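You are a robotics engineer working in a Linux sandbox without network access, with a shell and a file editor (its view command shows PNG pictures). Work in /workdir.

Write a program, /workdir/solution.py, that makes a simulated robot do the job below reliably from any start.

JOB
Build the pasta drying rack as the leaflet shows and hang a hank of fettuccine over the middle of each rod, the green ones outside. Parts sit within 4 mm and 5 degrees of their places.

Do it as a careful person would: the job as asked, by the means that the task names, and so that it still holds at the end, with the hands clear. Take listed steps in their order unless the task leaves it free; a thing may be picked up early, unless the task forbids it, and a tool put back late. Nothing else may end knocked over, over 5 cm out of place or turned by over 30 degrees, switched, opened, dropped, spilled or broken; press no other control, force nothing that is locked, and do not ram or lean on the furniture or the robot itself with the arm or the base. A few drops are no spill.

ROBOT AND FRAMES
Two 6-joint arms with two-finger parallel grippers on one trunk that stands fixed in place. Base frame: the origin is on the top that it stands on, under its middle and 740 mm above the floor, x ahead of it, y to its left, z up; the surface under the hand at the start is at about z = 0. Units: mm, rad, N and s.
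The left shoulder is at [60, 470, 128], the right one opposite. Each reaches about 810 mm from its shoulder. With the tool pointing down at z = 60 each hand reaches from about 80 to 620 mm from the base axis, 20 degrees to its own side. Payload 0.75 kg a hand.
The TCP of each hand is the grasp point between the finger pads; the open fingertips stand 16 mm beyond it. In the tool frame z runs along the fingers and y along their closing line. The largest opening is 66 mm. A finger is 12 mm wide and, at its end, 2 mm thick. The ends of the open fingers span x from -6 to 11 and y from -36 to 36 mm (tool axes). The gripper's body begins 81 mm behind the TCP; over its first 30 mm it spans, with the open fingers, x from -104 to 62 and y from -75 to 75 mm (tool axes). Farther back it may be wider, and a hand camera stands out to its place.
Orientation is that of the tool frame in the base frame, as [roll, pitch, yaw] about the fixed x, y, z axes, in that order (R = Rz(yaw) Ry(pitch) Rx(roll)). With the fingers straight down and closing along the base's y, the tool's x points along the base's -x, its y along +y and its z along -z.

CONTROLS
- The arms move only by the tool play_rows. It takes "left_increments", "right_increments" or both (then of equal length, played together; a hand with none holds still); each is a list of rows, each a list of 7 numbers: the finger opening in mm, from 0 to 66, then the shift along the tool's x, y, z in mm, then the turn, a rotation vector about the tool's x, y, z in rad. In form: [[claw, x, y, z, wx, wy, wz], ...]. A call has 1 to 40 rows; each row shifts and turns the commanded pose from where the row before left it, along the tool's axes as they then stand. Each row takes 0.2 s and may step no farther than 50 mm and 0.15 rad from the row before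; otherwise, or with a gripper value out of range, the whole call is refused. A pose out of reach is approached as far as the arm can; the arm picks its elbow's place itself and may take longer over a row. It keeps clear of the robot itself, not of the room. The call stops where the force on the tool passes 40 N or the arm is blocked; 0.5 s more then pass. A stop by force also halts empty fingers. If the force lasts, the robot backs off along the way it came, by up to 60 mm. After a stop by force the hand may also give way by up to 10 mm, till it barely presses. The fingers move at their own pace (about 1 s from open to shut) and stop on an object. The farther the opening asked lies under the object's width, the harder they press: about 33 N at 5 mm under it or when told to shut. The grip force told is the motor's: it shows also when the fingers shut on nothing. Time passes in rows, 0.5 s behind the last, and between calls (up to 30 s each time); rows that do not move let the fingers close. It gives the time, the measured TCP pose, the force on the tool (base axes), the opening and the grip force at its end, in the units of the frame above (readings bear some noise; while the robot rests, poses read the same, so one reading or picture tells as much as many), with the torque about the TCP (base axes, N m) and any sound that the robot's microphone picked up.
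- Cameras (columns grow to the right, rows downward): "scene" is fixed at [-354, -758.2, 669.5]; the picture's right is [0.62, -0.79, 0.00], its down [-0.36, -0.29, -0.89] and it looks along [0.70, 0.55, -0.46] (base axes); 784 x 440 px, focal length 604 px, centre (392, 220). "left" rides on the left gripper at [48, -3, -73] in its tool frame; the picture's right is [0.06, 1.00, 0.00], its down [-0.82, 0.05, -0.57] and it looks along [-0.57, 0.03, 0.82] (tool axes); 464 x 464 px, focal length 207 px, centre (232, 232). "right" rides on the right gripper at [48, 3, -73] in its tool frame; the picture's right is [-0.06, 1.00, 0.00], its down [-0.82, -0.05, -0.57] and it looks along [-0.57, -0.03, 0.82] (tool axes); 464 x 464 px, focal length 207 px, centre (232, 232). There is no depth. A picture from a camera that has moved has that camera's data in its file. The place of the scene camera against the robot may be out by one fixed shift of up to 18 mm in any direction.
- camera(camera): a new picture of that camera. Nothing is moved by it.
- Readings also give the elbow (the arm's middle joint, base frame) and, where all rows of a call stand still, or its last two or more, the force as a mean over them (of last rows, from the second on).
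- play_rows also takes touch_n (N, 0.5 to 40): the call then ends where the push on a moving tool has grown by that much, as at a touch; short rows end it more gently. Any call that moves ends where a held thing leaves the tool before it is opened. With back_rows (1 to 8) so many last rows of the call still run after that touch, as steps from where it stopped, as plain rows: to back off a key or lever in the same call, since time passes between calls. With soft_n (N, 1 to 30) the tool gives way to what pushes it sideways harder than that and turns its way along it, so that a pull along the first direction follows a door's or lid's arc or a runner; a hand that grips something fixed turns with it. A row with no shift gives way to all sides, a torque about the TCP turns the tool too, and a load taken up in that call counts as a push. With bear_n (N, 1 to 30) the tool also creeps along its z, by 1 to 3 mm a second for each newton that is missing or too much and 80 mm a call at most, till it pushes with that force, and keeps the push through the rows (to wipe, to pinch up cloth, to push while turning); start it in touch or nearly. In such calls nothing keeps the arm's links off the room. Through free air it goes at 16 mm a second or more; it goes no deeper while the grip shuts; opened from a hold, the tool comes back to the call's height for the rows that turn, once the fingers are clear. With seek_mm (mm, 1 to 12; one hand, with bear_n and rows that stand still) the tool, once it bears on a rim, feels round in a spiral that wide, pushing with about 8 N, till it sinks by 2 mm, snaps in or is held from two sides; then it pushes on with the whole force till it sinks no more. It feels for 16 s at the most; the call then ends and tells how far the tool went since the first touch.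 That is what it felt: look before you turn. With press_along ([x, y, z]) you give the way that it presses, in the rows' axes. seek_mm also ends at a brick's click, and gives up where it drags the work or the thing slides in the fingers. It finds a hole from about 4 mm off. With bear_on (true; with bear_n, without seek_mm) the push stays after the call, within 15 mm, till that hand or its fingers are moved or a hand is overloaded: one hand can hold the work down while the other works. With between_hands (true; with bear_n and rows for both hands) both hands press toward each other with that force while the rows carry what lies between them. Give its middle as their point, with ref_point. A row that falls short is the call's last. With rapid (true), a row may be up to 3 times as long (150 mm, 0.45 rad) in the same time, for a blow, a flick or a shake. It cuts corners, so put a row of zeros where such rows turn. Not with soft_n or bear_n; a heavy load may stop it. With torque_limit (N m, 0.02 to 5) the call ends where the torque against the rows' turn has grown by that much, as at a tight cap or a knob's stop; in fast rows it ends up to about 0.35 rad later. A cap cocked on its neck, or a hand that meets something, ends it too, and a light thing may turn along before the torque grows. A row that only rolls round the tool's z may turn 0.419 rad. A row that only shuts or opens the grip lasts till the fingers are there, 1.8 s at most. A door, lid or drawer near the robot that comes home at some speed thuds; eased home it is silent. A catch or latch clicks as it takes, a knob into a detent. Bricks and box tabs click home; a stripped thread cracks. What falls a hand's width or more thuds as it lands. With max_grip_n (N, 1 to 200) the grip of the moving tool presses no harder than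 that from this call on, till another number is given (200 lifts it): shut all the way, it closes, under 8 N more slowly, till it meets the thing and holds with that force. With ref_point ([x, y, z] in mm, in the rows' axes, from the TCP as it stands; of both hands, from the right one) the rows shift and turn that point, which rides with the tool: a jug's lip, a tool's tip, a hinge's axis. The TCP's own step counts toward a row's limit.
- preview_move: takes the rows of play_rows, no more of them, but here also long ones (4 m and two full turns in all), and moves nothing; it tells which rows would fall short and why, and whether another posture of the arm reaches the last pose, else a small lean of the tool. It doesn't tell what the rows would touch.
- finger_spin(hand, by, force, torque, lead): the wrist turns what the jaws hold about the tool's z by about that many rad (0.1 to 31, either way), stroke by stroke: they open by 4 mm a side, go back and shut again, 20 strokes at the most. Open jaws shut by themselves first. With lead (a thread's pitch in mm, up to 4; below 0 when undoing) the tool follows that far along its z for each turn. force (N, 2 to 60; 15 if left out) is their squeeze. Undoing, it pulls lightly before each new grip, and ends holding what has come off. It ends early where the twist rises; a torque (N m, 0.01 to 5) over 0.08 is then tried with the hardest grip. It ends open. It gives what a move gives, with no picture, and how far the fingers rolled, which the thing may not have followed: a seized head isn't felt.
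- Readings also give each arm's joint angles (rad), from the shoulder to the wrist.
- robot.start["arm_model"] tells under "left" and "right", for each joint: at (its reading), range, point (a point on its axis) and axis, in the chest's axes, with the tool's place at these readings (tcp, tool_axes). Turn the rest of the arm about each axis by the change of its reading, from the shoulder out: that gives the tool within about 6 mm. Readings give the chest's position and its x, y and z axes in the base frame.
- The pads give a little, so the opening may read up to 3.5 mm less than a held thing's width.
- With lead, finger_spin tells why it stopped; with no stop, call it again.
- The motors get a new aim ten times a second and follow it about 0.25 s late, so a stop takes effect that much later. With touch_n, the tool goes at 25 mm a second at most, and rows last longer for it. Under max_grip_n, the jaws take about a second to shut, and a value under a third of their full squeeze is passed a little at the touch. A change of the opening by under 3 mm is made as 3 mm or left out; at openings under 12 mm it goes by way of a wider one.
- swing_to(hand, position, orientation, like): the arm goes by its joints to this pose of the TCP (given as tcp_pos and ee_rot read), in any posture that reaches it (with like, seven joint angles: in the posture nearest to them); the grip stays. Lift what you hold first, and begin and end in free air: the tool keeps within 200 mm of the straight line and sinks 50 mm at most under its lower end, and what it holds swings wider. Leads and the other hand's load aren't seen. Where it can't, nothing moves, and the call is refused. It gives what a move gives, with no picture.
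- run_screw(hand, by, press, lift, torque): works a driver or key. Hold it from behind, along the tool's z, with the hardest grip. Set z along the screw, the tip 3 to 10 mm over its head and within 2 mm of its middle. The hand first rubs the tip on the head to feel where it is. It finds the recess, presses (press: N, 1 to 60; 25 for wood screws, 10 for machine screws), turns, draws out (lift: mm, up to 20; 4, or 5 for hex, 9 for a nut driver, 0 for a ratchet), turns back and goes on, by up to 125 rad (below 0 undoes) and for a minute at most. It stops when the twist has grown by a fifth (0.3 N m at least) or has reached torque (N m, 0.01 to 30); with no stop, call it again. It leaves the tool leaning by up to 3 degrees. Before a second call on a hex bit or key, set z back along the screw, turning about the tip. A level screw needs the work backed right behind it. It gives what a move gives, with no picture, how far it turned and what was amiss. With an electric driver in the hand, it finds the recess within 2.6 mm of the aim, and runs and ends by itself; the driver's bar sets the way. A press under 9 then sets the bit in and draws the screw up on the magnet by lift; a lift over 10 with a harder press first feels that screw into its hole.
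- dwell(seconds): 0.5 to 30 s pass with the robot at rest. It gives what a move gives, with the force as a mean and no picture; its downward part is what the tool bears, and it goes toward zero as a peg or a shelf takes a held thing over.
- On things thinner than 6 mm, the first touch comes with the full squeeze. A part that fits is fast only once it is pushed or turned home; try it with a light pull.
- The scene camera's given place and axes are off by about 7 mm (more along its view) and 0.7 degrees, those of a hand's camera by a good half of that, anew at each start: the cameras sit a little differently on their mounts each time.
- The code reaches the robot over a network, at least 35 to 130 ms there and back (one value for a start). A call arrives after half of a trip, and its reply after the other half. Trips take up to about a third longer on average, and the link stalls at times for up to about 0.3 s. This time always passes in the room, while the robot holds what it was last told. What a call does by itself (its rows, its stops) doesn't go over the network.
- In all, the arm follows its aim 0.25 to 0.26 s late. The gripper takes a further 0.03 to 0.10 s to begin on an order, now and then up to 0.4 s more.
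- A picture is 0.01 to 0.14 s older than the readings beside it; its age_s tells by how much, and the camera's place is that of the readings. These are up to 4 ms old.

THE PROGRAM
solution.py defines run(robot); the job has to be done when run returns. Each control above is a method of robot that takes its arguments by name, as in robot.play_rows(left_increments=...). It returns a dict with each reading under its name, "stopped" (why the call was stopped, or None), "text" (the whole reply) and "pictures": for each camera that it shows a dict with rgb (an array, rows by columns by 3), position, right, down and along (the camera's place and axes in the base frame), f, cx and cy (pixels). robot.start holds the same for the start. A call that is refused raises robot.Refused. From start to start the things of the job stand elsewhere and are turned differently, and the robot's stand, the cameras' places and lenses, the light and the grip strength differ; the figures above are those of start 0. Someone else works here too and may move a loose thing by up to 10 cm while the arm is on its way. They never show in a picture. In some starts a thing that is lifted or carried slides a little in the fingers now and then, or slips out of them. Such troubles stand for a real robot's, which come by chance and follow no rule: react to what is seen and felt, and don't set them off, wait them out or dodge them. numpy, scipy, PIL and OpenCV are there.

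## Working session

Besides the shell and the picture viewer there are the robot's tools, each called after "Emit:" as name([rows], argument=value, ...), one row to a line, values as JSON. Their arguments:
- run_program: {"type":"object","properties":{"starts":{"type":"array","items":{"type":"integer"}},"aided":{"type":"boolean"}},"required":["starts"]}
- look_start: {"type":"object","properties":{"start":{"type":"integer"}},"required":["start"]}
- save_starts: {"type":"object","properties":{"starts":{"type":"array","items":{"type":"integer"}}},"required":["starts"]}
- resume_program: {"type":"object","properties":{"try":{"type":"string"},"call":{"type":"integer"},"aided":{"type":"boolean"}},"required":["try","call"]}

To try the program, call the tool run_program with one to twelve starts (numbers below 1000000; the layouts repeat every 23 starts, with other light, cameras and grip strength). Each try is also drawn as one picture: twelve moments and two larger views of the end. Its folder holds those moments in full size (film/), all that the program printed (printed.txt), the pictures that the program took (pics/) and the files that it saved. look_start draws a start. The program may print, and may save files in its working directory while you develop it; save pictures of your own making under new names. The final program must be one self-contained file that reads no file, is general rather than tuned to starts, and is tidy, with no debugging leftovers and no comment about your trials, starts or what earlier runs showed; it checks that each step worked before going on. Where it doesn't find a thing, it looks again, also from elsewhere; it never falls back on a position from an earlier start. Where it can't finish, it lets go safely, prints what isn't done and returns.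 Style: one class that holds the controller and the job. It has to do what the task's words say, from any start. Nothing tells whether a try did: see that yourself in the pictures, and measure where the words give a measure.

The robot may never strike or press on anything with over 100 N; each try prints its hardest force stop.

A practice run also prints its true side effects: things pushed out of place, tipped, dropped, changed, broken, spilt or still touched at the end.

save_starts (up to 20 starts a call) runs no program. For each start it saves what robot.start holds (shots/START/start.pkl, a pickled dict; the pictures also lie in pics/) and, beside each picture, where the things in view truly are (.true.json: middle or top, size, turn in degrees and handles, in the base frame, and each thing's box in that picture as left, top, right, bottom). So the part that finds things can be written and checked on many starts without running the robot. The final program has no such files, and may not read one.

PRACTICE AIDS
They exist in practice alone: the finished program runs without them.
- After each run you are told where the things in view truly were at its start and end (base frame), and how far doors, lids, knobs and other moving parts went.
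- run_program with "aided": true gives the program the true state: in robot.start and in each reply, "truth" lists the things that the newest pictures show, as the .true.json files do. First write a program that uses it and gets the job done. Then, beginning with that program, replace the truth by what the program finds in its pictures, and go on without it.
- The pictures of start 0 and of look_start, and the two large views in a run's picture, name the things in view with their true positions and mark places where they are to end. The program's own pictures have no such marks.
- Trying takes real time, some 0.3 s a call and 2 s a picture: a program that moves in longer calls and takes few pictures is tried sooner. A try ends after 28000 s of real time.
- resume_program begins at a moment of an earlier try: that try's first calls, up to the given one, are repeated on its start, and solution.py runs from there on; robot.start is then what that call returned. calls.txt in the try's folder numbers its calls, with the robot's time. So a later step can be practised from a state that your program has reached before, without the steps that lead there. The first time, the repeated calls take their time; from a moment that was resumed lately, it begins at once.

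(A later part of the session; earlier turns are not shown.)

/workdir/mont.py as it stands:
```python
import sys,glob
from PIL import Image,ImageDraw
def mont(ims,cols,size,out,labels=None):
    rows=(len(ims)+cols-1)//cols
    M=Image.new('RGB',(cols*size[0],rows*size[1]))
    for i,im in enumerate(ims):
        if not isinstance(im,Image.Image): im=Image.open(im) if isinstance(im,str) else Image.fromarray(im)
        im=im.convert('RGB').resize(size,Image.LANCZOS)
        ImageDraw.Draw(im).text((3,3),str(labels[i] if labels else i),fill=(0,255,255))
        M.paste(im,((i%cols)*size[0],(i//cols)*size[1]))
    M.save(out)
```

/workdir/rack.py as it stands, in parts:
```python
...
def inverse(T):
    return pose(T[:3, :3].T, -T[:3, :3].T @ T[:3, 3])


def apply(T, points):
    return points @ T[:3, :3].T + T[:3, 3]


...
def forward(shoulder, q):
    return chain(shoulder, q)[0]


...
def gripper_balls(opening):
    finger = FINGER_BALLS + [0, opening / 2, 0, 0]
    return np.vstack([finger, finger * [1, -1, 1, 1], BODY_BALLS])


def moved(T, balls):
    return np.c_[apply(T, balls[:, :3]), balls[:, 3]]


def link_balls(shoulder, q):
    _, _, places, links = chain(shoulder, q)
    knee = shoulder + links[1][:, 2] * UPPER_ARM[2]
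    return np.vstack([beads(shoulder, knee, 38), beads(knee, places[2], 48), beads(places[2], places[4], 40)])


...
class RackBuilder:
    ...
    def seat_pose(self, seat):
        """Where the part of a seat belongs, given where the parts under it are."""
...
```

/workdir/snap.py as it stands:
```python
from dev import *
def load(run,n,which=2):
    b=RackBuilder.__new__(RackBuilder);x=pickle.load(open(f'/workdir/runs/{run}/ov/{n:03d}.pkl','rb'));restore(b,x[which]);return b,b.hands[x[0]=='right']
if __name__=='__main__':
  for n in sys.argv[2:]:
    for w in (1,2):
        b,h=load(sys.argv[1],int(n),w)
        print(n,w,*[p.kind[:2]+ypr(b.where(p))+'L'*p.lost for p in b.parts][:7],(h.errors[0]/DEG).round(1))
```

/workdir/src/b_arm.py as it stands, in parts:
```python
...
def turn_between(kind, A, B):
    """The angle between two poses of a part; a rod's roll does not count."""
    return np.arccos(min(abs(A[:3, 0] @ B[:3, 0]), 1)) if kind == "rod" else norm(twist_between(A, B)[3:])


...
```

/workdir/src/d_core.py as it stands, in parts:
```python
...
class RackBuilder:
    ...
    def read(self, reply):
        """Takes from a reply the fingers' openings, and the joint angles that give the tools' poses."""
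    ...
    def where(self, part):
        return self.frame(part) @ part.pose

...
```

View /workdir/runs/027_start41/film/01_24s.png

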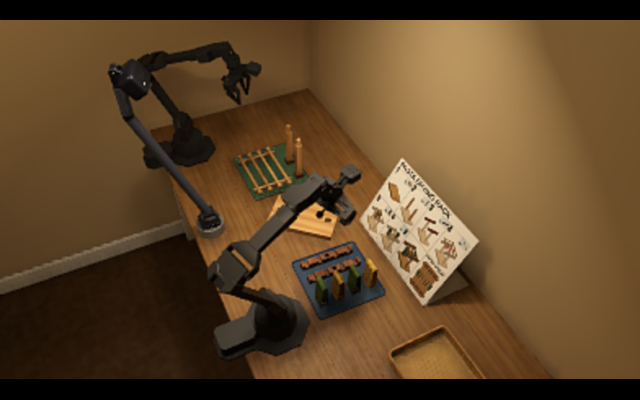

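```bash
cd /workdir && python3 - <<'E'
import glob
from mont import mont
fs=sorted(glob.glob('runs/02[4-7]*/film/00_0s.png'),key=lambda f:int(f.split('start')[1].split('/')[0])%23)
seen={}
for f in fs: seen.setdefault(int(f.split('start')[1].split('/')[0])%23,f)
print(len(seen))
mont(list(seen.values()),5,(400,250),'v/a.jpg',list(seen.keys()))
E
cat > ext.py <<'E'
import sys,glob,pickle
from rack import *
for d in sorted(glob.glob('runs/'+sys.argv[1]+'*')):
    try: log,_=pickle.load(open(d+'/dev.pkl','rb'))
    except: continue
    out=[]
    for name,sh in (('left',np.array([60,470,128.])),('right',np.array([60,-470,128.]))):
        ys=[];xs=[];yt=[];xt=[];q2=[]
        for n,nm,k,r in log:
            if name+'_joint angles' in r:
                q=np.delete(r[name+'_joint angles'],2)*[-1,1,1,-1,1,-1]
                b=link_balls(sh,q);t=moved(forward(sh,q),gripper_balls(66))
                ys.append((np.abs(b[:,1])+b[:,3]).max());xs.append((b[:,0]-b[:,3]).min());yt.append((np.abs(t[:,1])+t[:,3]).max());xt.append((t[:,0]+t[:,3]).max());q2.append(q[1])
        out.append('%s link|y| %d x %d tool|y| %d x %d q2 %.2f'%(name,max(ys),min(xs),max(yt),max(xt),min(q2)))
    lean=set(l for n,nm,k,r in log for l in r['text'].split('\n') if 'leant' in l)
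    print(d[5:],*out,lean or '')
E
python3 ext.py '02[4-7]'
```

```text
23
024_start23 left link|y| 608 x -144 tool|y| 564 x 620 q2 -0.59 right link|y| 944 x -143 tool|y| 1073 x 501 q2 -0.63 
024_start24 left link|y| 607 x -145 tool|y| 491 x 497 q2 -0.57 right link|y| 922 x -168 tool|y| 1035 x 540 q2 -0.71 
024_start25 left link|y| 608 x -146 tool|y| 512 x 552 q2 -0.58 right link|y| 911 x -140 tool|y| 998 x 568 q2 -0.55 
024_start26 left link|y| 609 x -144 tool|y| 494 x 541 q2 -0.56 right link|y| 946 x -212 tool|y| 1069 x 499 q2 -0.90 
024_start27 left link|y| 650 x -144 tool|y| 614 x 510 q2 -0.57 right link|y| 919 x -144 tool|y| 1015 x 618 q2 -0.56 
024_start28 left link|y| 672 x -140 tool|y| 493 x 582 q2 -0.59 right link|y| 980 x -198 tool|y| 1132 x 500 q2 -0.86 
025_start29 left link|y| 649 x -146 tool|y| 608 x 518 q2 -0.58 right link|y| 995 x -140 tool|y| 1124 x 586 q2 -0.57 
025_start30 left link|y| 613 x -142 tool|y| 545 x 536 q2 -0.56 right link|y| 1021 x -234 tool|y| 1117 x 493 q2 -0.97 
025_start32 left link|y| 621 x -143 tool|y| 614 x 549 q2 -0.57 right link|y| 991 x -141 tool|y| 1018 x 516 q2 -0.82 
025_start33 left link|y| 613 x -144 tool|y| 494 x 620 q2 -0.57 right link|y| 979 x -141 tool|y| 1030 x 552 q2 -0.71 
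025_start34 left link|y| 659 x -142 tool|y| 610 x 491 q2 -0.56 right link|y| 982 x -174 tool|y| 1057 x 516 q2 -0.68 
025_start35 left link|y| 621 x -190 tool|y| 607 x 602 q2 -0.78 right link|y| 935 x -159 tool|y| 1080 x 552 q2 -0.83 
026_start31 left link|y| 569 x -143 tool|y| 546 x 505 q2 -0.56 right link|y| 1024 x -140 tool|y| 1120 x 494 q2 -0.58 
026_start36 left link|y| 688 x -145 tool|y| 520 x 509 q2 -0.73 right link|y| 963 x -142 tool|y| 1005 x 620 q2 -0.70 
026_start37 left link|y| 671 x -142 tool|y| 495 x 494 q2 -0.58 right link|y| 928 x -199 tool|y| 1024 x 523 q2 -0.79 
026_start38 left link|y| 677 x -141 tool|y| 491 x 495 q2 -0.71 right link|y| 931 x -192 tool|y| 1027 x 545 q2 -0.87 
026_start39 left link|y| 676 x -143 tool|y| 498 x 529 q2 -0.69 right link|y| 955 x -139 tool|y| 1125 x 574 q2 -0.84 
026_start40 left link|y| 568 x -247 tool|y| 512 x 547 q2 -1.16 right link|y| 906 x -218 tool|y| 993 x 496 q2 -0.90 
026_start58 left link|y| 677 x -138 tool|y| 498 x 539 q2 -0.67 right link|y| 975 x -196 tool|y| 1026 x 485 q2 -0.77 
027_start41 left link|y| 710 x -140 tool|y| 545 x 589 q2 -0.90 right link|y| 959 x -163 tool|y| 1072 x 505 q2 -0.62 {'the left upper arm leant on something, up to 22 N', 'the left upper arm leant on something, up to 59 N'}
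027_start42 left link|y| 657 x -139 tool|y| 487 x 493 q2 -0.56 right link|y| 925 x -218 tool|y| 1072 x 557 q2 -0.89 
027_start43 left link|y| 624 x -143 tool|y| 545 x 548 q2 -0.56 right link|y| 1026 x -231 tool|y| 1122 x 496 q2 -0.96 
027_start44 left link|y| 577 x -143 tool|y| 491 x 516 q2 -0.56 right link|y| 966 x -140 tool|y| 1006 x 491 q2 -0.56 
027_start45 left link|y| 711 x -143 tool|y| 497 x 599 q2 -0.78 right link|y| 953 x -141 tool|y| 1007 x 566 q2 -0.56 
027_start47 left link|y| 629 x -146 tool|y| 491 x 614 q2 -0.58 right link|y| 993 x -198 tool|y| 1041 x 547 q2 -0.79 
027_start51 left link|y| 597 x -139 tool|y| 490 x 605 q2 -0.55 right link|y| 999 x -196 tool|y| 1039 x 511 q2 -0.78 
027_start61 left link|y| 678 x -142 tool|y| 501 x 512 q2 -0.68 right link|y| 929 x -205 tool|y| 1025 x 504 q2 -0.81 
```

View /workdir/v/a.jpg

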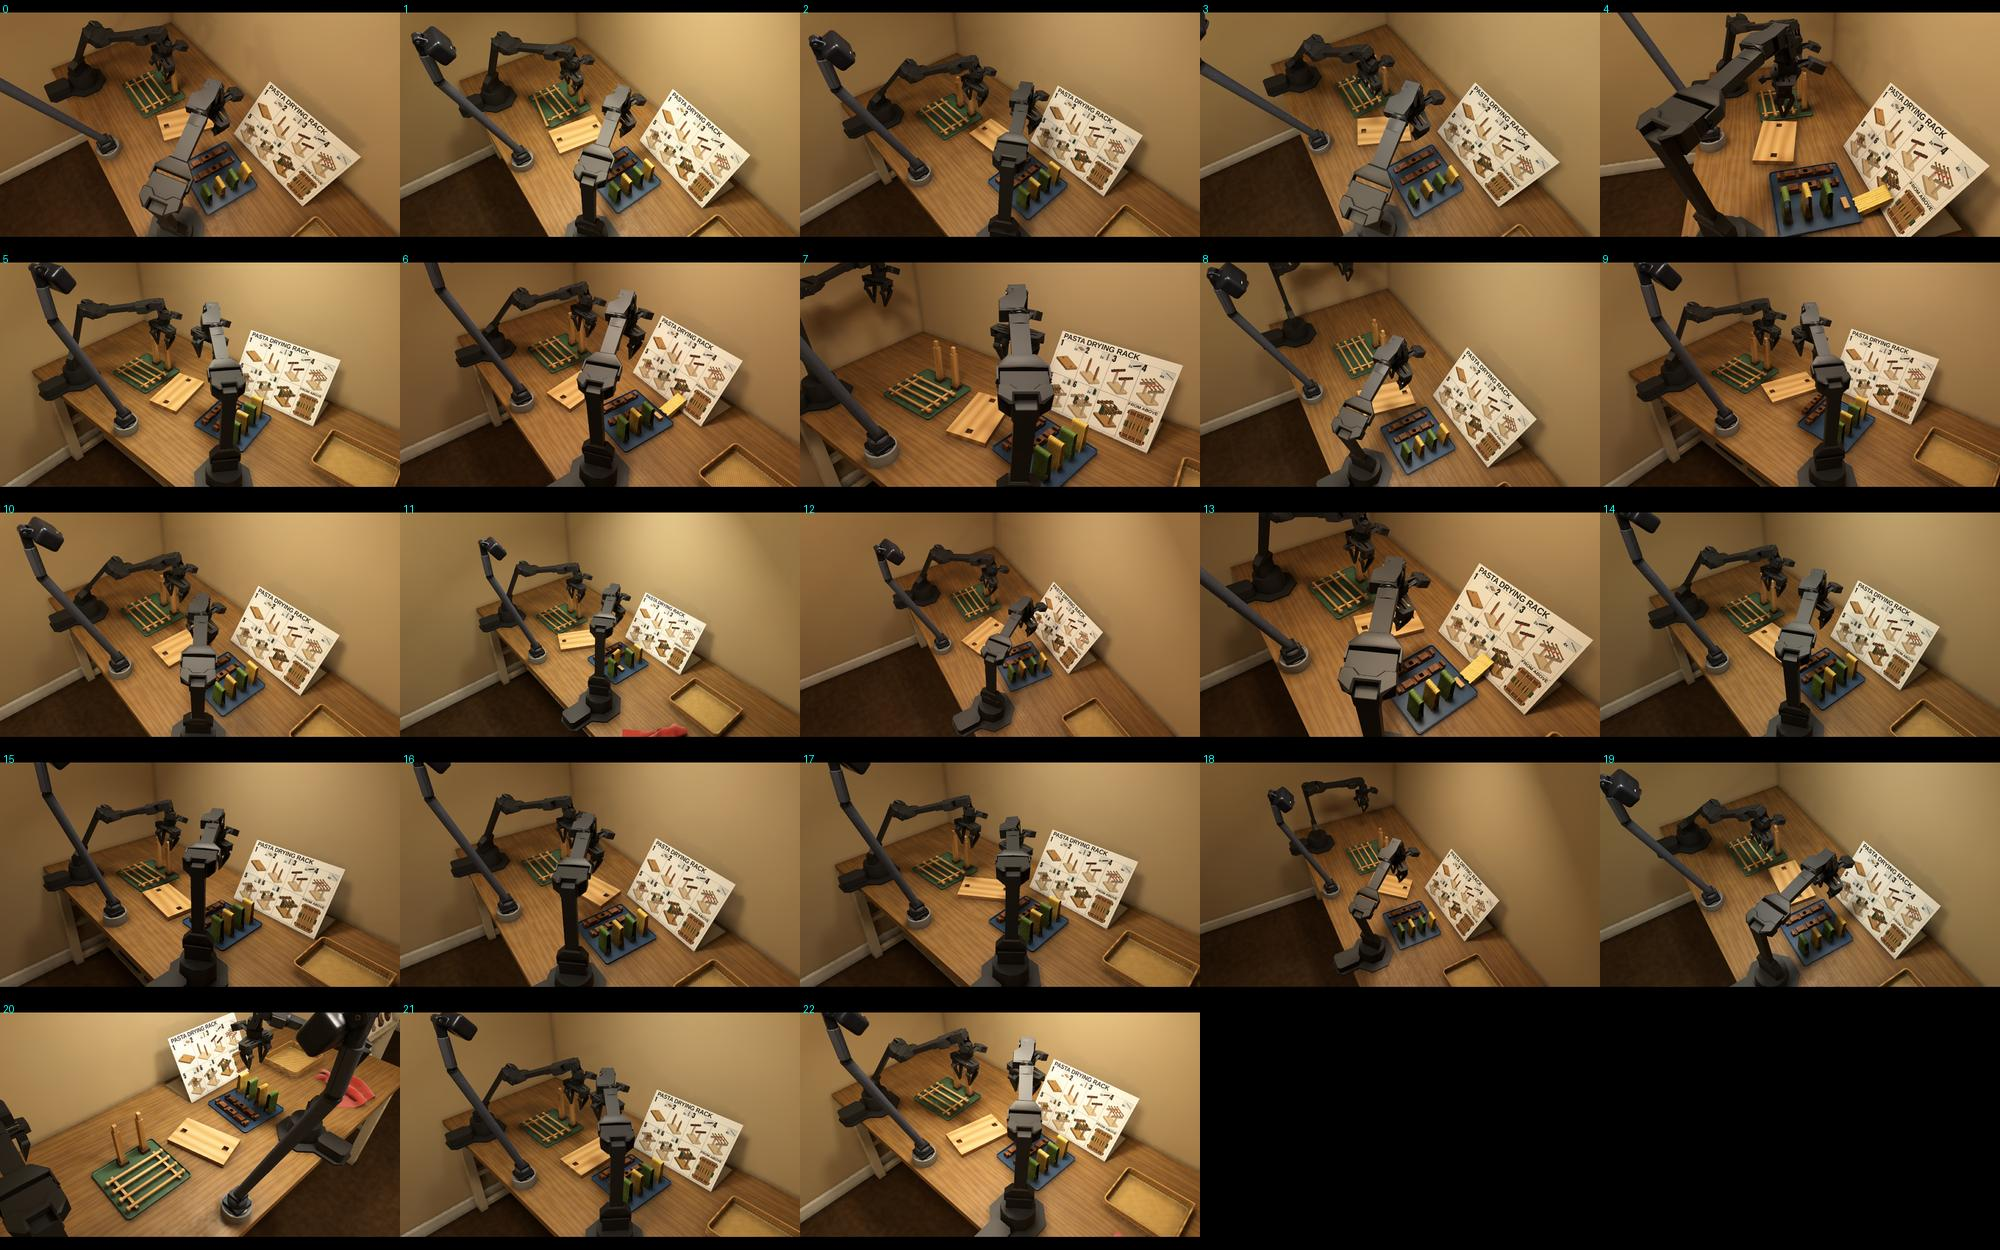

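```bash
cd /workdir && ls shots | tr '\n' ' '; python3 - <<'E'
import glob,json,os,numpy as np
for s in range(23):
    T={}
    for f in glob.glob(f'shots/{s}/**/*.true.json',recursive=True):
        d=json.load(open(f))
        for t in (d if isinstance(d,list) else d.get('things',d.get('truth',[]))):
            T[t['name']]=t
    print(s,*['%s(%d,%d,%d)'%(k[:9],*T[k]['centre'][:2],T[k]['yaw']) for k in sorted(T) if not any(w in k for w in('hank','post','arm','drying rod'))])
E
```

```text
0 1 10 11 12 13 14 15 16 17 18 19 2 20 21 22 3 4 5 6 7 8 9 0 drying ra(363,-72,164) leaflet(616,-462,-89) pasta tra(324,-377,-95) rod tray(333,198,-91)
1 drying ra(291,-3,173) leaflet(612,-410,-92) pasta tra(326,-316,-88) rod tray(325,245,-90)
2 drying ra(395,-64,-86) leaflet(610,-380,-90) pasta tra(325,-335,-90) rod tray(325,245,-90)
3 drying ra(290,-84,155) leaflet(610,-430,-90) pasta tra(323,-385,-92) rod tray(325,195,-90)
4 drying ra(253,-48,75) leaflet(611,-333,-88) pasta tra(325,-335,-90) rod tray(325,245,-90)
5 drying ra(306,-7,10) leaflet(610,-384,-88) pasta tra(327,-320,-87) rod tray(325,245,-90)
6 drying ra(247,-60,-169) leaflet(614,-326,-91) pasta tra(321,-335,-92) rod tray(325,245,-90)
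7 drying ra(325,-141,13) leaflet(615,-471,-92) pasta tra(326,-404,-101) rod tray(325,145,-90)
8 drying ra(301,-181,169) leaflet(610,-480,-90) pasta tra(325,-435,-90) rod tray(325,145,-90)
9 drying ra(371,-29,156) pasta tra(325,-335,-90) rod tray(325,245,-90)
10 drying ra(298,-57,-1) pasta tra(321,-339,-92) rod tray(325,245,-90)
11 drying ra(276,-26,-26) leaflet(610,-383,-90) pasta tra(328,-308,-92) rod tray(325,245,-90)
12 drying ra(249,-47,20) leaflet(613,-282,-92) pasta tra(324,-319,-95) rod tray(325,245,-90)
13 drying ra(367,-35,-16) leaflet(610,-380,-90) pasta tra(325,-335,-90) rod tray(325,250,-85)
14 drying ra(281,-49,95) leaflet(613,-373,-91) pasta tra(325,-335,-90) rod tray(325,245,-90)
15 drying ra(253,-43,-96) leaflet(614,-429,-88) pasta tra(326,-325,-90) rod tray(330,248,-91)
16 drying ra(394,-52,-75) leaflet(614,-384,-90) pasta tra(326,-339,-91) rod tray(325,245,-90)
17 drying ra(350,-48,125) leaflet(610,-391,-91) pasta tra(322,-338,-91) rod tray(325,245,-90)
18 drying ra(333,-105,138) leaflet(618,-414,-90) pasta tra(319,-404,-92) rod tray(325,195,-90)
19 drying ra(370,-98,-98) leaflet(615,-453,-88) pasta tra(321,-378,-92) rod tray(325,195,-90)
20 drying ra(293,-132,17) leaflet(613,-468,-89) pasta tra(332,-425,-94) rod tray(325,145,-90)
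21 drying ra(309,-86,-1) leaflet(610,-380,-90) pasta tra(327,-317,-95) rod tray(328,251,-91)
22 drying ra(249,-69,-13) leaflet(612,-373,-91) pasta tra(328,-348,-95) rod tray(338,248,-88)
```

```bash
cd /workdir && python3 hk.py 027 yellow green; grep -n -B40 -A6 'INSPECT.*redo' runs/027_start41/log.txt | cut -c1-220 | tail -70
```

```text
41 ye rw22l1  [18.  0.] 341* e-0.2 t-1.3 z0 | 342* e-0.5 t-1.3 z0 | 345 e-2.8 t-1.3 z0 | 346 e-1.5 t-1.3 z0
41 ye rw22l2f  [18.  0.] 374* e0.0 t-0.8 z0 | 375* e-0.1 t-0.8 z0 | 378 e0.2 t-0.8 z0 | 379 e-0.2 t-0.8 z0
41 gr rw22l9f  [35. 10.] 407* e0.5 t-0.4 z0 | 408* e0.2 t-0.4 z0 | 411 e0.8 t-0.0 z0 | 412 e-0.0 t-0.0 z0
41 gr rw22l2f  [18.  0.] 441* e0.3 t-0.7 z1 | 442* e0.3 t0.0 z0 | 445 e1.4 t-0.7 z0 | 446 e0.6 t-0.7 z0
42 ye rw22l29  [0. 0.] 316* e2.0 t1.2 z1 | 317* e2.1 t1.2 z1 | 320 e2.2 t0.1 z0 | 321 e1.0 t0.1 z0
42 ye rw22l29  [0. 0.] 352* e0.2 t-0.4 z4 | 353* e0.2 t-0.4 z4 | 356 e1.6 t-0.2 z0 | 357 e0.1 t-0.2 z0
42 gr rw22l15  [0. 0.] 386* e0.7 t1.1 z5 | 387* e0.3 t1.1 z5 | 390 e1.7 t1.1 z0 | 391 e1.9 t1.1 z0
42 gr rw22l16  [18.  0.] 418* e-3.6 t-0.8 z5 | 419* e-0.8 t-0.8 z5 | 422 e0.5 t-0.1 z0 | 423 e-0.6 t-0.1 z0
43 ye rw22l15  [0. 0.] 273* e1.5 t0.5 z2 | 274* e1.6 t0.5 z2 | 277 e-0.7 t0.8 z0 | 278 e1.1 t0.8 z0
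43 ye rw22l15  [0. 0.] 307* e0.6 t-0.8 z2 | 308* e0.4 t-0.8 z2 | 311 e-1.8 t-0.8 z0 | 312 e-1.1 t-0.8 z0
43 gr rw22l14  [0. 0.] 342* e-1.0 t-2.4 z2 | 343* e-2.9 t-2.4 z2 | 346 e-2.9 t-0.2 z0 | 347 e-1.0 t-0.2 z0
43 gr l1 368* e-0.9 t-1.5 z2 | 369* e-0.8 t-1.5 z1 | 372 e0.1 t-0.5 z0 | 373 e0.3 t-0.5 z0
43 gr rw22l15  [18.  0.] 401* e-0.2 t-1.3 z3 | 402* e-0.2 t-1.3 z3 | 405 e-0.3 t-0.7 z0 | 406 e-0.6 t-0.7 z0
44 ye rw22l14  [0. 0.] 266* e1.1 t0.5 z2 | 267* e0.8 t0.5 z2 | 270 e1.7 t1.5 z0 | 271 e1.4 t1.5 z0
44 ye rw22l15  [-18.   0.] 299* e-0.1 t0.5 z1 | 300* e0.1 t0.5 z1 | 303 e0.5 t-0.5 z0 | 304 e0.1 t-0.5 z0
44 gr rw22l13  [-18.   0.] 332* e-0.1 t0.4 z0 | 333* e-0.1 t0.4 z-1 | 336 e-0.1 t-0.6 z0 | 337 e-0.6 t-0.6 z0
44 gr rw22l1  [-18.   0.] 366* e-1.8 t-1.4 z4 | 367* e-2.1 t-1.4 z4 | 370 e-2.1 t0.6 z0 | 371 e-1.5 t0.6 z0
45 ye rw22l2  [-18.   0.] 328* e-0.4 t1.5 z0 | 329* e0.1 t1.5 z0 | 332 e0.5 t1.3 z0 | 333 e0.3 t1.3 z0
45 ye rw22l2  [-18.   0.] 364* e-0.5 t0.7 z0 | 365* e-0.1 t0.7 z0 | 368 e-0.1 t0.7 z0 | 369 e0.1 t0.7 z0
45 gr rw22l3f  [-18.   0.] 397* e-0.7 t-0.2 z1 | 398* e-0.5 t-0.2 z1 | 401 e0.2 t-1.0 z0 | 402 e-0.8 t-1.0 z0
45 gr rw22l10  [-35. -10.] 433* e0.8 t1.1 z4 | 434* e1.2 t1.1 z4 | 437 e0.6 t1.0 z0 | 438 e1.2 t1.0 z0
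47 ye rw22l19  [35. 10.] 293* e1.9 t2.6 z2 | 294* e1.8 t2.6 z2 | 297 e1.9 t1.4 z0 | 298 e1.7 t1.4 z0
47 ye rw22l15  [18.  0.] 328* e0.7 t0.7 z3 | 329* e0.6 t0.7 z3 | 332 e4.7 t0.7 z0 | 333 e1.1 t0.7 z0
47 gr rw50l31f  [18.  0.] 381* e0.5 t-0.2 z12 | 382* e0.8 t-0.2 z12 | 385 e1.9 t2.2 z0 | 386 e2.1 t2.2 z0
47 gr rw22l16  [18.  0.] 415* e-0.3 t-1.2 z2 | 416* e-0.1 t-1.2 z1 | 419 e4.0 t-0.2 z0 | 420 e0.8 t-0.2 z0
51 ye rw22l15  [-18.   0.] 325* e-0.6 t-0.3 z0 | 326* e0.1 t-0.3 z0 | 329 e-4.4 t-0.3 z0 | 330 e-0.3 t-0.3 z0
51 ye rw22l15  [-18.   0.] 357* e-0.4 t0.1 z2 | 358* e-0.3 t0.1 z2 | 361 e-3.4 t0.1 z0 | 362 e-0.6 t0.1 z0
51 gr rw50l30f  [-18.   0.] 393* e0.5 t-0.3 z13 | 394* e-0.4 t-0.5 z13 | 397 e0.2 t-0.1 z0 | 398 e0.2 t-0.1 z0
51 gr rw22l15  [-18.   0.] 426* e-2.3 t-2.4 z3 | 427* e-1.6 t-3.4 z2 | 430 e-3.5 t-3.4 z0 | 431 e-2.6 t-3.4 z0
61 ye rw22l13  [0. 0.] 295* e0.6 t-0.2 z3 | 296* e0.3 t-0.2 z3 | 299 e-1.0 t-0.0 z0 | 300 e-0.1 t-0.0 z0
61 ye rw22l15  [0. 0.] 327* e1.8 t1.3 z4 | 328* e2.2 t1.3 z4 | 331 e-1.7 t0.0 z0 | 332 e-0.4 t0.0 z0
61 gr rw22l44  [0. 0.] 359* e-1.8 t-1.2 z4 | 360* e-2.1 t-1.2 z4 | 363 e-1.9 t0.7 z0 | 364 e-1.4 t0.7 z0
61 gr rw22l15  [-18.   0.] 391* e1.0 t-0.5 z4 | 392* e0.2 t-0.5 z4 | 395 e-3.7 t-3.6 z0 | 396 e-3.5 t-3.6 z0
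61 gr l15 417* e-1.2 t-0.6 z4 | 418* e-1.9 t-0.6 z4 | 421 e-1.4 t-1.6 z0 | 422 e-0.9 t-1.6 z0
187-234   at [ 0.1  1.  16.2] [ 0.1  0.5 16.2] miss [0.1 0.8 0.2] F [ 14. -12.   1.]
188-235   at [ 0.  -0.   8.8] [ 0.  -0.   8.1] miss [ 0.  -0.   3.4] F [1. 0. 3.]
189-237   look r le100/56 ro97/20 ro*92/112 ro95/109 ba91/78 ba95/48 po92/15
190-238   at [ 1.7 -0.5 26.2] [ 1.7 -0.1 25.9] miss [ 1.7 -0.3  2.1] F [ 2. -2. -4.]
191-239   look l ba94/69 pa100/16 ro*85/47 ro94/62 ba90/21 po89/29
192-240   look r le100/59 ro99/27 ro*89/121 ro96/104 ba92/97 ba91/74 po95/14
193-241   at [-0.9 -0.2 18.3] [-0.9 -0.5 17.7] miss [-0.9 -0.3  0. ] F [ 14. -11.   1.]
194-242   at [ 0.1  0.7 15.6] [ 0.1  0.4 15.4] miss [ 0.1  0.6 -0.5] F [-9.  7. -1.]
195-243   at [0.7 0.5 7.5] [0.7 0.7 6.3] miss [0.7 0.6 1.9] F [ 2. -1.  4.]
196-244   at [0.5 0.6 5.9] [0.5 0.5 5.3] miss [0.5 0.5 1.6] F [-1.  2.  2.]
197-245   look l ba90/70 le94/40 pa100/12 ro*91/42 ro98/33 ro95/64 ba92/32 po79/22
198-246   look r le100/60 ro94/21 ro*87/103 ro98/102 ba90/78 ba94/51 po90/12
199-247   at [0.2 0.5 3. ] [0.2 0.2 3.3] miss [ 0.2  0.3 -0.3] F [-4.  4. -3.]
200-248   at [0.4 0.2 0.1] [ 0.4 -0.2  0.3] miss [0.4 0.  0.2] F [ 5. -3.  2.]
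201-249   look l ba92/74 le92/41 pa100/13 ro*93/41 ro97/33 ro91/64 ba88/36 po81/21
202-250   look r le100/60 ro98/24 ro*93/96 ro96/102 ba91/82 ba85/55 po89/12
203-253   look l ba96/115 ro90/74 ro95/71 ro94/59 ba94/58 po76/27
204-254   look r le100/60 ro95/23 ro92/107 ro96/100 ba91/77 ba90/57 po96/12
205-254 END [ 0.6 -0.1  0.8 -0.1  0.3  0.2] (386,-46,190 y-42 t0)
206-254 PICK rod l w12 l30f c0.5+0.9 at [225. 199.  21.] t 393.3 cpu 55
207-256   look l ba91/32 ro93/45 ro88/120
208-258   look l ro96/44 ro81/121
209-263   look l ro96/66 ro*96/101
210-263 held 10.4 [ 1.1 -0.1  1.2 -0.4  0.  -0.2]
211-263 INSERT l w12 l33f c2.5+0.0 at [ 313. -128.  189.] swing [0. 0.]
212-266   look l ba92/26 pa98/45 ro*87/101 ro80/57 ro93/53 ba90/178 ba98/27 po91/41 gr89/42 gr85/49 ye83/45 ye92/24
213-267   at [ 1.  -1.3 26.3] [ 1.  -1.1 25.2] miss [ 1.  -1.2  1.8] F [  8. -21.   6.]
214-268   look l ba100/19 pa84/39 ro*89/100 ro95/49 ro98/63 ba92/153 ba91/33 po96/41 gr88/45 gr87/45 ye80/49
215-269   at [-0.2 -0.8 18.7] [-0.2 -0.4 17.8] miss [-0.2 -0.6  0.3] F [  9. -20.   5.]
216-270   at [ 0.8 -0.5 16.2] [ 0.8 -0.  15.4] miss [ 0.8 -0.2 -0.2] F [  9. -20.   5.]
217-271   at [0.3 1.6 7.1] [0.3 1.1 6.4] miss [0.3 1.4 1.8] F [  8. -19.   4.]
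218-272   at [0.2 1.7 7.2] [0.2 1.2 6.5] miss [0.2 1.4 2.9] F [  6. -12.   2.]
219-273   look l ba100/22 pa86/41 ro*88/100 ro92/42 ro97/55 ba97/94 ba84/39 po99/35 gr85/47 gr73/29 ye80/55
220-274   at [0.2 0.1 6. ] [0.2 0.2 5.4] miss [0.2 0.2 2.2] F [  8. -18.   5.]
221-275   at [ 0.3 -0.1  0.5] [0.3 0.  0.1] miss [ 0.3 -0.1  0.3] F [  9. -18.   4.]
222-276   look l ba94/24 pa89/38 ro*91/91 ro84/39 ro99/54 ba98/80 ba96/47 po98/42 gr86/45 gr92/20 ye82/57
223-279   look l ba95/19 pa92/39 ro94/113 ro100/27 ro89/59 ro97/63 ba93/116 ba97/65 po99/12 po91/30 gr87/44 gr85/34 ye84/47
224-279 END [-3.6  0.1  0.2 -0.  -0.4  0. ] (309,-123,189 y-42 t0)
225-281   look l ba98/36 ro85/87 ro92/61 ro90/76 ro85/72 ba90/81 ba91/106 po95/16 po97/32
226-283   look l ro90/80 ro99/57 ro86/92 ro86/65 ba88/107 ba93/72 po91/13 po95/32
227:283 INSPECT redo
228-283 PICK rod r w12 l15 c0.1+0.0 at [ 310. -124.  191.] t 436.9 cpu 58
229-285   look r ba98/74 ro97/14 pa100/15 ro91/88 ro87/77 ro97/65 ro87/49 ba96/21 ba89/44 po96/12
230-287   look r ba98/72 ro100/14 pa100/13 ro90/74 ro96/51 ro97/54 ro98/35 ba91/52 po86/12
231-292   look r ba98/71 ro100/13 ro*93/51 ro88/66 ro99/61 ro98/39 ba90/13
232-292 held 10.1 [-0.7 -0.5  2.2  0.3  0.2 -0. ]
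233-292 INSERT r w12 l15 c0.1+0.2 at [ 311. -126.  189.] swing [0. 0.]
```

```bash
cd /workdir && tail -32 runs/027_start51/log.txt | cut -c1-200; grep -B22 'ADJUST' runs/027_start61/log.txt | cut -c1-200; cat hk.py
```

```text
400   look r pa97/43 gr93/50
402   look r pa97/36 gr80/85
406   look r pa100/36 gr*85/74
406 held 20.8 [ 0.4 -0.2  0.5 -0.3  0.3 -0.3]
406 INSERT r w22 l15 c0.8+1.0 at [320. -82. 145.] swing [-18.   0.]
408   look r ba87/30 le99/28 pa96/42 ro76/39 ro85/29 ro91/19 ro73/39 ba78/52 po91/21 gr*82/73 gr99/34 ye96/37 ye98/32
410   look l pa100/19 ro73/91 ro89/92 ba82/40 ba80/84 po82/29 gr*90/48 ye88/58 ye96/14
411   at [  0.1   6.5 117.7] miss [ 0.1  1.  -1.1] F [-5. -7. -8.]
412   look r ba74/33 le100/28 pa96/41 ro75/42 ro87/32 ro96/20 ro78/40 ba77/39 po89/24 gr*82/73 gr100/34 ye97/34 ye99/26
413   look l pa100/23 ro81/92 ro84/92 ba83/39 ba80/88 po83/29 gr*85/48 ye89/58
414   at [  1.3   4.5 114. ] miss [1.3 0.5 0.8] F [-4. -6. -4.]
415   at [ -0.4   2.9 111.5] miss [-0.4 -0.2 -0.1] F [-4. -8. -8.]
416   at [ -0.7  -0.1 100.3] miss [-0.7  0.  -0.7] F [-6. -8. -7.]
417   at [-0.9 -5.8 80.9] miss [-0.9 -1.8  3.1] F [ 0. -0.  3.]
418   at [ 0.2 -7.6 53.3] miss [ 0.2 -1.3 -0.6] F [1. 1. 4.]
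419   at [-0.2 -5.9 29.4] miss [-0.2 -1.1 -0.2] F [ 0. -0.  3.]
420   at [-1.5 -1.6  5.8] miss [-1.5 -1.5  0.3] F [1. 0. 3.]
421   look r ba96/12 le100/22 pa100/47 ro91/13 ro84/31 ba99/33 gr*79/64 ye90/49 ye96/15
422   look l ro81/91 ro85/71 ba84/38 ba80/76 po85/29 gr*76/35 ye90/57
423   at [0.9 0.3 3.9] miss [ 0.7 -0.  -1.1] F [-2. -6. -2.]
424   at [0.8 0.3 2.7] miss [ 0.5  0.  -1.8] F [-5. -8. -4.]
425   at [-1.8 -1.1  3.1] miss [-1.8 -1.1  1.6] F [0. 1. 3.]
426   look r ba93/12 le100/22 pa100/47 ro91/33 ba98/29 gr*79/63 ye92/53 ye100/12
427   look l ro83/92 ro89/72 ba83/34 ba80/76 po86/29 gr*91/31 ye92/57
430   look r ba95/21 le100/37 ro93/25 pa100/47 ro68/22 ro78/46 ba87/37 gr85/62 gr98/12 ye83/38 ye89/58
431   look l ro79/91 ro78/72 ba84/36 ba77/77 po85/30 gr80/40 ye94/56
431 END [-2.1 -0.2 -0.   0.   0.1  0.8] (323,-82,143 y-170 t0)
434   look r ba84/33 ro100/15 ro87/50 ro89/82 ro87/92 ro79/32 ba87/97 ba83/126 po81/24 po94/30 gr96/39 gr94/24 ye91/32 ye99/28
436   look r ba92/25 ro95/50 ro91/76 ro87/99 ro81/34 ba80/81 ba82/132 po81/36 po90/14 gr99/56 gr100/19 ye98/33 ye98/27
436 INSPECT [ 0.6  1.3  0.3  0.2  0.3 -0.9] [ 0.4  0.4 -0.4  0.1  0.3 -0.6] [ 0.2  1.1 -0.2 -0.2  0.1 -0.8] [-2.4  0.3 -0.3  0.1  0.1  0.5]
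440 JUDGE ro1/0/0 ro1/0/0 ro1/0/0 ro2/0/0 ye1/0/0 ye1/0/0 ba1/1/0 ba1/0/0 po1/0/0 po1/1/0 gr4/0/0 gr0/0/0
440 DONE t 612.3 cpu 77
379   look l ba78/83 ro96/40 ro83/69 ro85/58 ro30/20 ro85/56 ba90/58 ba85/124 po87/24 gr*95/47 gr89/29 ye86/31 ye84/26
380   at [  0.8   2.  116. ] miss [ 0.8 -2.5  1.9] F [0. 0. 3.]
381   at [ -0.4   4.1 107.9] miss [-0.4  1.9 -3.2] F [ 5. 11.  7.]
382   at [ -1.7  -0.4 100.6] miss [-1.7 -0.3 -0.5] F [-1. -2.  2.]
383   at [-0.9 -5.9 78.5] miss [-0.9 -1.4  0.7] F [1. 0. 4.]
384   at [-0.8 -7.8 54.4] miss [-0.8 -1.6  0.6] F [1. 2. 5.]
385   at [-1.1 -6.6 31. ] miss [-1.1 -2.   1.3] F [0. 2. 4.]
386   at [-1.1 -1.5  6.8] miss [-1.1 -1.4  1.3] F [ 0. -0.  3.]
387   look r ro95/33 ro58/15 ba94/30 gr*87/47 ye84/48
387      truth spinach fettuccine hank [334.0, -53.0, 151.0] 83.0 1
388   look l ba73/65 ro99/41 ro85/46 ro87/58 ro30/24 ro81/56 ba94/43 ba85/125 po84/25 gr*94/36 gr98/29 ye94/32 ye69/30
389   at [-0.3 -1.3  4. ] miss [ 0.1 -1.1 -1. ] F [ 7. 11.  3.]
390   at [-0.8 -0.8  1.7] miss [-0.8 -0.8  0.2] F [ 8. 10.  3.]
391   look r ro93/35 ro100/13 ba96/29 gr*91/47 ye92/51
391      truth spinach fettuccine hank [334.0, -52.0, 147.0] 83.0 2
392   look l ba71/64 ro100/41 ro85/45 ro86/59 ro83/26 ro84/55 ba94/44 ba86/122 po87/25 gr*92/35 gr99/28 ye98/31 ye72/23
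395   look r ba100/16 ro100/14 ro90/51 ro93/30 ba93/37 gr96/62 ye94/50 ye83/39
395      truth spinach fettuccine hank [333.0, -55.0, 143.0] 83.0 0
396   look l ba73/73 ro97/41 ro84/55 ro87/59 ro83/40 ro85/65 ba91/81 ba87/116 po97/17 po87/24 gr88/41 gr98/28 ye98/31 ye83/36
396 END [-1.8  0.6 -0.3  0.7  0.6  0.4] (322,-53,143 y84 t1)
399   look r ba96/31 ro99/36 pa100/21 ro90/60 ro82/78 ro91/41 ba96/77 ba91/102 po97/31 gr99/30 ye96/36 ye91/39
401   look r ba94/69 ro79/68 ro82/37 ro79/60 ro81/45 ba90/109 ba90/47 po95/48 gr88/45 ye100/12 ye94/25
401 ADJUST [-1.9  0.4 -0.6  0.4  0.2  0.1]
from snap import *
import glob,re
for d in sorted(glob.glob(f'runs/{sys.argv[1]}_*')):
    run=d[5:];log={n:r for n,name,k,r in pickle.load(open(d+'/dev.pkl','rb'))[0]}
    L=open(d+'/log.txt').read().split('\n');looks=[int(l.split()[0]) for l in L if ' look ' in l]
    bs=[t for r in log.values() for t in r.get('truth',[]) if t['name']=='drying rack base']
    if not bs: continue
    for i,l in enumerate(L):
        w=l.split()
        if len(w)>1 and w[1] in('PICK',): kind=w[2];lean=[x for x in w if re.match(r'l\d+',x)][0]
        if len(w)>1 and w[1]=='INSERT': lean=w[2]+w[3]+w[4]+' '+l.split('swing')[1]
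        if len(w)>1 and w[1]=='END' and kind in sys.argv[2:]:
            n=int(w[0]);before=[m for m in looks if m<n-2 and load(run,m)[0].hands[0].load or load(run,m)[0].hands[1].load if 1][-1] if 0 else None
            ms=[m for m in looks if n-8<m<=n];out=[]
            b,h=load(run,n);seat=b.target;idx=[k for k,p in enumerate(b.parts) if p is seat.part]
            if not idx: continue
            for m in ms:
                b,h=load(run,m);p=b.parts[idx[0]];E=inverse(b.base.pose)@b.where(p)
                tb=bs[-1];B=pose(rot_z(tb['yaw']*DEG),tb['centre'])
                if B[:3,0]@b.base.pose[:3,0]<0: B=B@pose(rot_z(np.pi))
                ts=[apply(inverse(B),np.array(t['centre'],float)) for t in log[m].get('truth',[]) if KIND.get(t['name'])==p.kind]
                t=min(ts,key=lambda t:norm(t-E[:3,3])) if ts else np.full(3,np.nan)
                out.append('%d%s e%.1f t%.1f z%.0f'%(m,'*'*bool(p.holder),E[0,3],t[0],t[2]-seat.home[2,3]))
            print(run[9:],kind[:2],lean,' | '.join(out))
```

```bash
cd /workdir && cat > endst.py <<'E'
from snap import *
import glob,re,collections
R=collections.defaultdict(list)
for d in sorted(glob.glob(f'runs/{sys.argv[1]}_*')):
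    run=d[5:];L=open(d+'/log.txt').read().split('\n')
    for l in L:
        w=l.split()
        if len(w)>1 and w[1] in('END','INSPECT'):
            b,h=load(run,int(w[0]))
            seats=[b.target] if w[1]=='END' else [s for st in b.steps for s in st]
            for seat in seats:
                if seat.part is None: continue
                goal, home, T = b.seat_pose(seat), b.base.pose @ seat.home, b.where(seat.part)
                error = apply(inverse(goal), T[:3, 3])
                if FITS[seat.kind].play > 1: error[0] = abs(error[0]) + abs(apply(inverse(goal), home[:3, 3])[0])
                R[w[1],seat.kind[-4:]].append((norm(error),turn_between(seat.kind,goal,T)/DEG))
for k,v in sorted(R.items()):
    v=np.array(v);print(k,len(v),np.percentile(v[:,0],[50,80,90,95,100]).round(1),np.percentile(v[:,1],[50,90,100]).round(1))
E
python3 endst.py '02[67]'; grep -h JUDGE runs/02[67]*/printed.txt
```

```text
('END', 'bar') 30 [0.8 1.  1.1 1.1 1.3] [0.4 0.6 0.7]
('END', 'hank') 69 [1.9 2.9 3.6 4.6 6.4] [0.9 1.8 4. ]
('END', 'post') 30 [0.8 1.  1.1 1.4 1.9] [0.5 0.9 1.4]
('END', 'rod') 62 [1.4 1.9 2.2 2.4 4. ] [0.3 1.  1.5]
('INSPECT', 'bar') 62 [0.7 1.2 1.3 1.5 2.5] [0.7 1.3 2.5]
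('INSPECT', 'hank') 99 [1.6 2.2 2.7 2.9 5.6] [0.7 1.4 2.9]
('INSPECT', 'post') 62 [0.4 0.7 0.9 1.1 1.3] [0.5 1.3 2.1]
('INSPECT', 'rod') 124 [1.3 2.2 2.5 2.9 4.4] [0.2 0.5 1.2]
JUDGE ro2/0/0 ro3/0/0 ro3/0/0 ro1/0/0 ye1/0/0 ye1/0/0 ba1/0/0 ba1/0/0 po0/0/0 po0/0/0 gr1/0/0 gr2/0/0
JUDGE ro1/0/0 ro2/0/0 ro1/0/0 ro1/0/0 ye2/0/0 ye1/0/0 ba0/0/0 ba1/0/0 po1/0/0 po0/0/0 gr2/0/0 gr2/0/0
JUDGE ro3/0/0 ro2/0/0 ro2/0/0 ro3/0/0 ye2/0/0 ye0/1/0 ba1/0/0 ba1/0/0 po1/0/0 po1/0/0 gr2/0/0 gr2/0/0
JUDGE ro2/0/0 ro2/0/0 ro2/0/0 ro0/0/0 ye2/0/0 ye1/0/0 ba0/0/0 ba0/0/0 po0/0/0 po1/0/0 gr3/0/0 gr6/0/0
JUDGE ro1/0/0 ro2/0/0 ro0/0/0 ro1/0/0 ye1/0/0 ye2/0/0 ba1/1/0 ba1/0/0 po1/0/0 po0/1/0 gr2/0/0 gr1/0/0
JUDGE ro1/0/0 ro1/0/0 ro1/0/0 ro1/0/0 ye1/0/0 ye1/0/0 ba1/0/0 ba1/0/0 po1/0/0 po1/0/0 gr2/0/0 gr2/0/0
JUDGE ro1/0/0 ro1/0/0 ro0/0/0 ro0/0/0 ye2/0/0 ye1/0/0 ba1/0/0 ba1/0/0 po1/0/0 po0/0/0 gr2/0/0 gr1/0/0
JUDGE ro0/0/0 ro2/0/0 ro1/0/0 ro1/0/0 ye1/0/0 ye2/0/0 ba1/1/0 ba1/0/0 po1/0/0 po1/1/0 gr1/0/0 gr2/0/1
JUDGE ro1/0/0 ro0/0/0 ro0/0/0 ro1/0/0 ye1/0/0 ye0/0/0 ba1/0/0 ba0/0/0 po1/1/0 po0/0/0 gr0/0/0 gr1/0/0
JUDGE ro2/0/0 ro1/0/0 ro1/0/0 ro2/0/0 ye1/0/0 ye2/0/0 ba0/0/0 ba1/0/0 po0/0/0 po0/0/0 gr1/0/0 gr1/0/0
JUDGE ro1/0/0 ro1/0/0 ro1/0/0 ro0/0/0 ye1/0/0 ye1/0/0 ba0/0/0 ba0/0/0 po0/0/0 po1/0/0 gr1/0/0 gr1/0/0
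JUDGE ro2/0/0 ro0/0/0 ro1/0/0 ro1/0/0 ye1/0/0 ye1/0/0 ba1/0/0 ba1/0/0 po1/0/0 po1/0/0 gr1/0/0 gr1/0/0
JUDGE ro2/0/0 ro2/0/0 ro2/0/0 ro1/0/0 ye2/0/0 ye1/0/0 ba1/0/0 ba1/0/0 po1/0/0 po1/0/0 gr1/0/0 gr2/0/0
JUDGE ro1/0/0 ro1/0/0 ro1/0/0 ro2/0/0 ye1/0/0 ye1/0/0 ba1/1/0 ba1/0/0 po1/0/0 po1/1/0 gr4/0/0 gr0/0/0
JUDGE ro3/0/0 ro1/1/0 ro0/1/0 ro1/0/0 ye1/0/0 ye0/1/1 ba0/1/0 ba1/0/0 po1/1/0 po1/1/0 gr2/0/0 gr1/1/0
```

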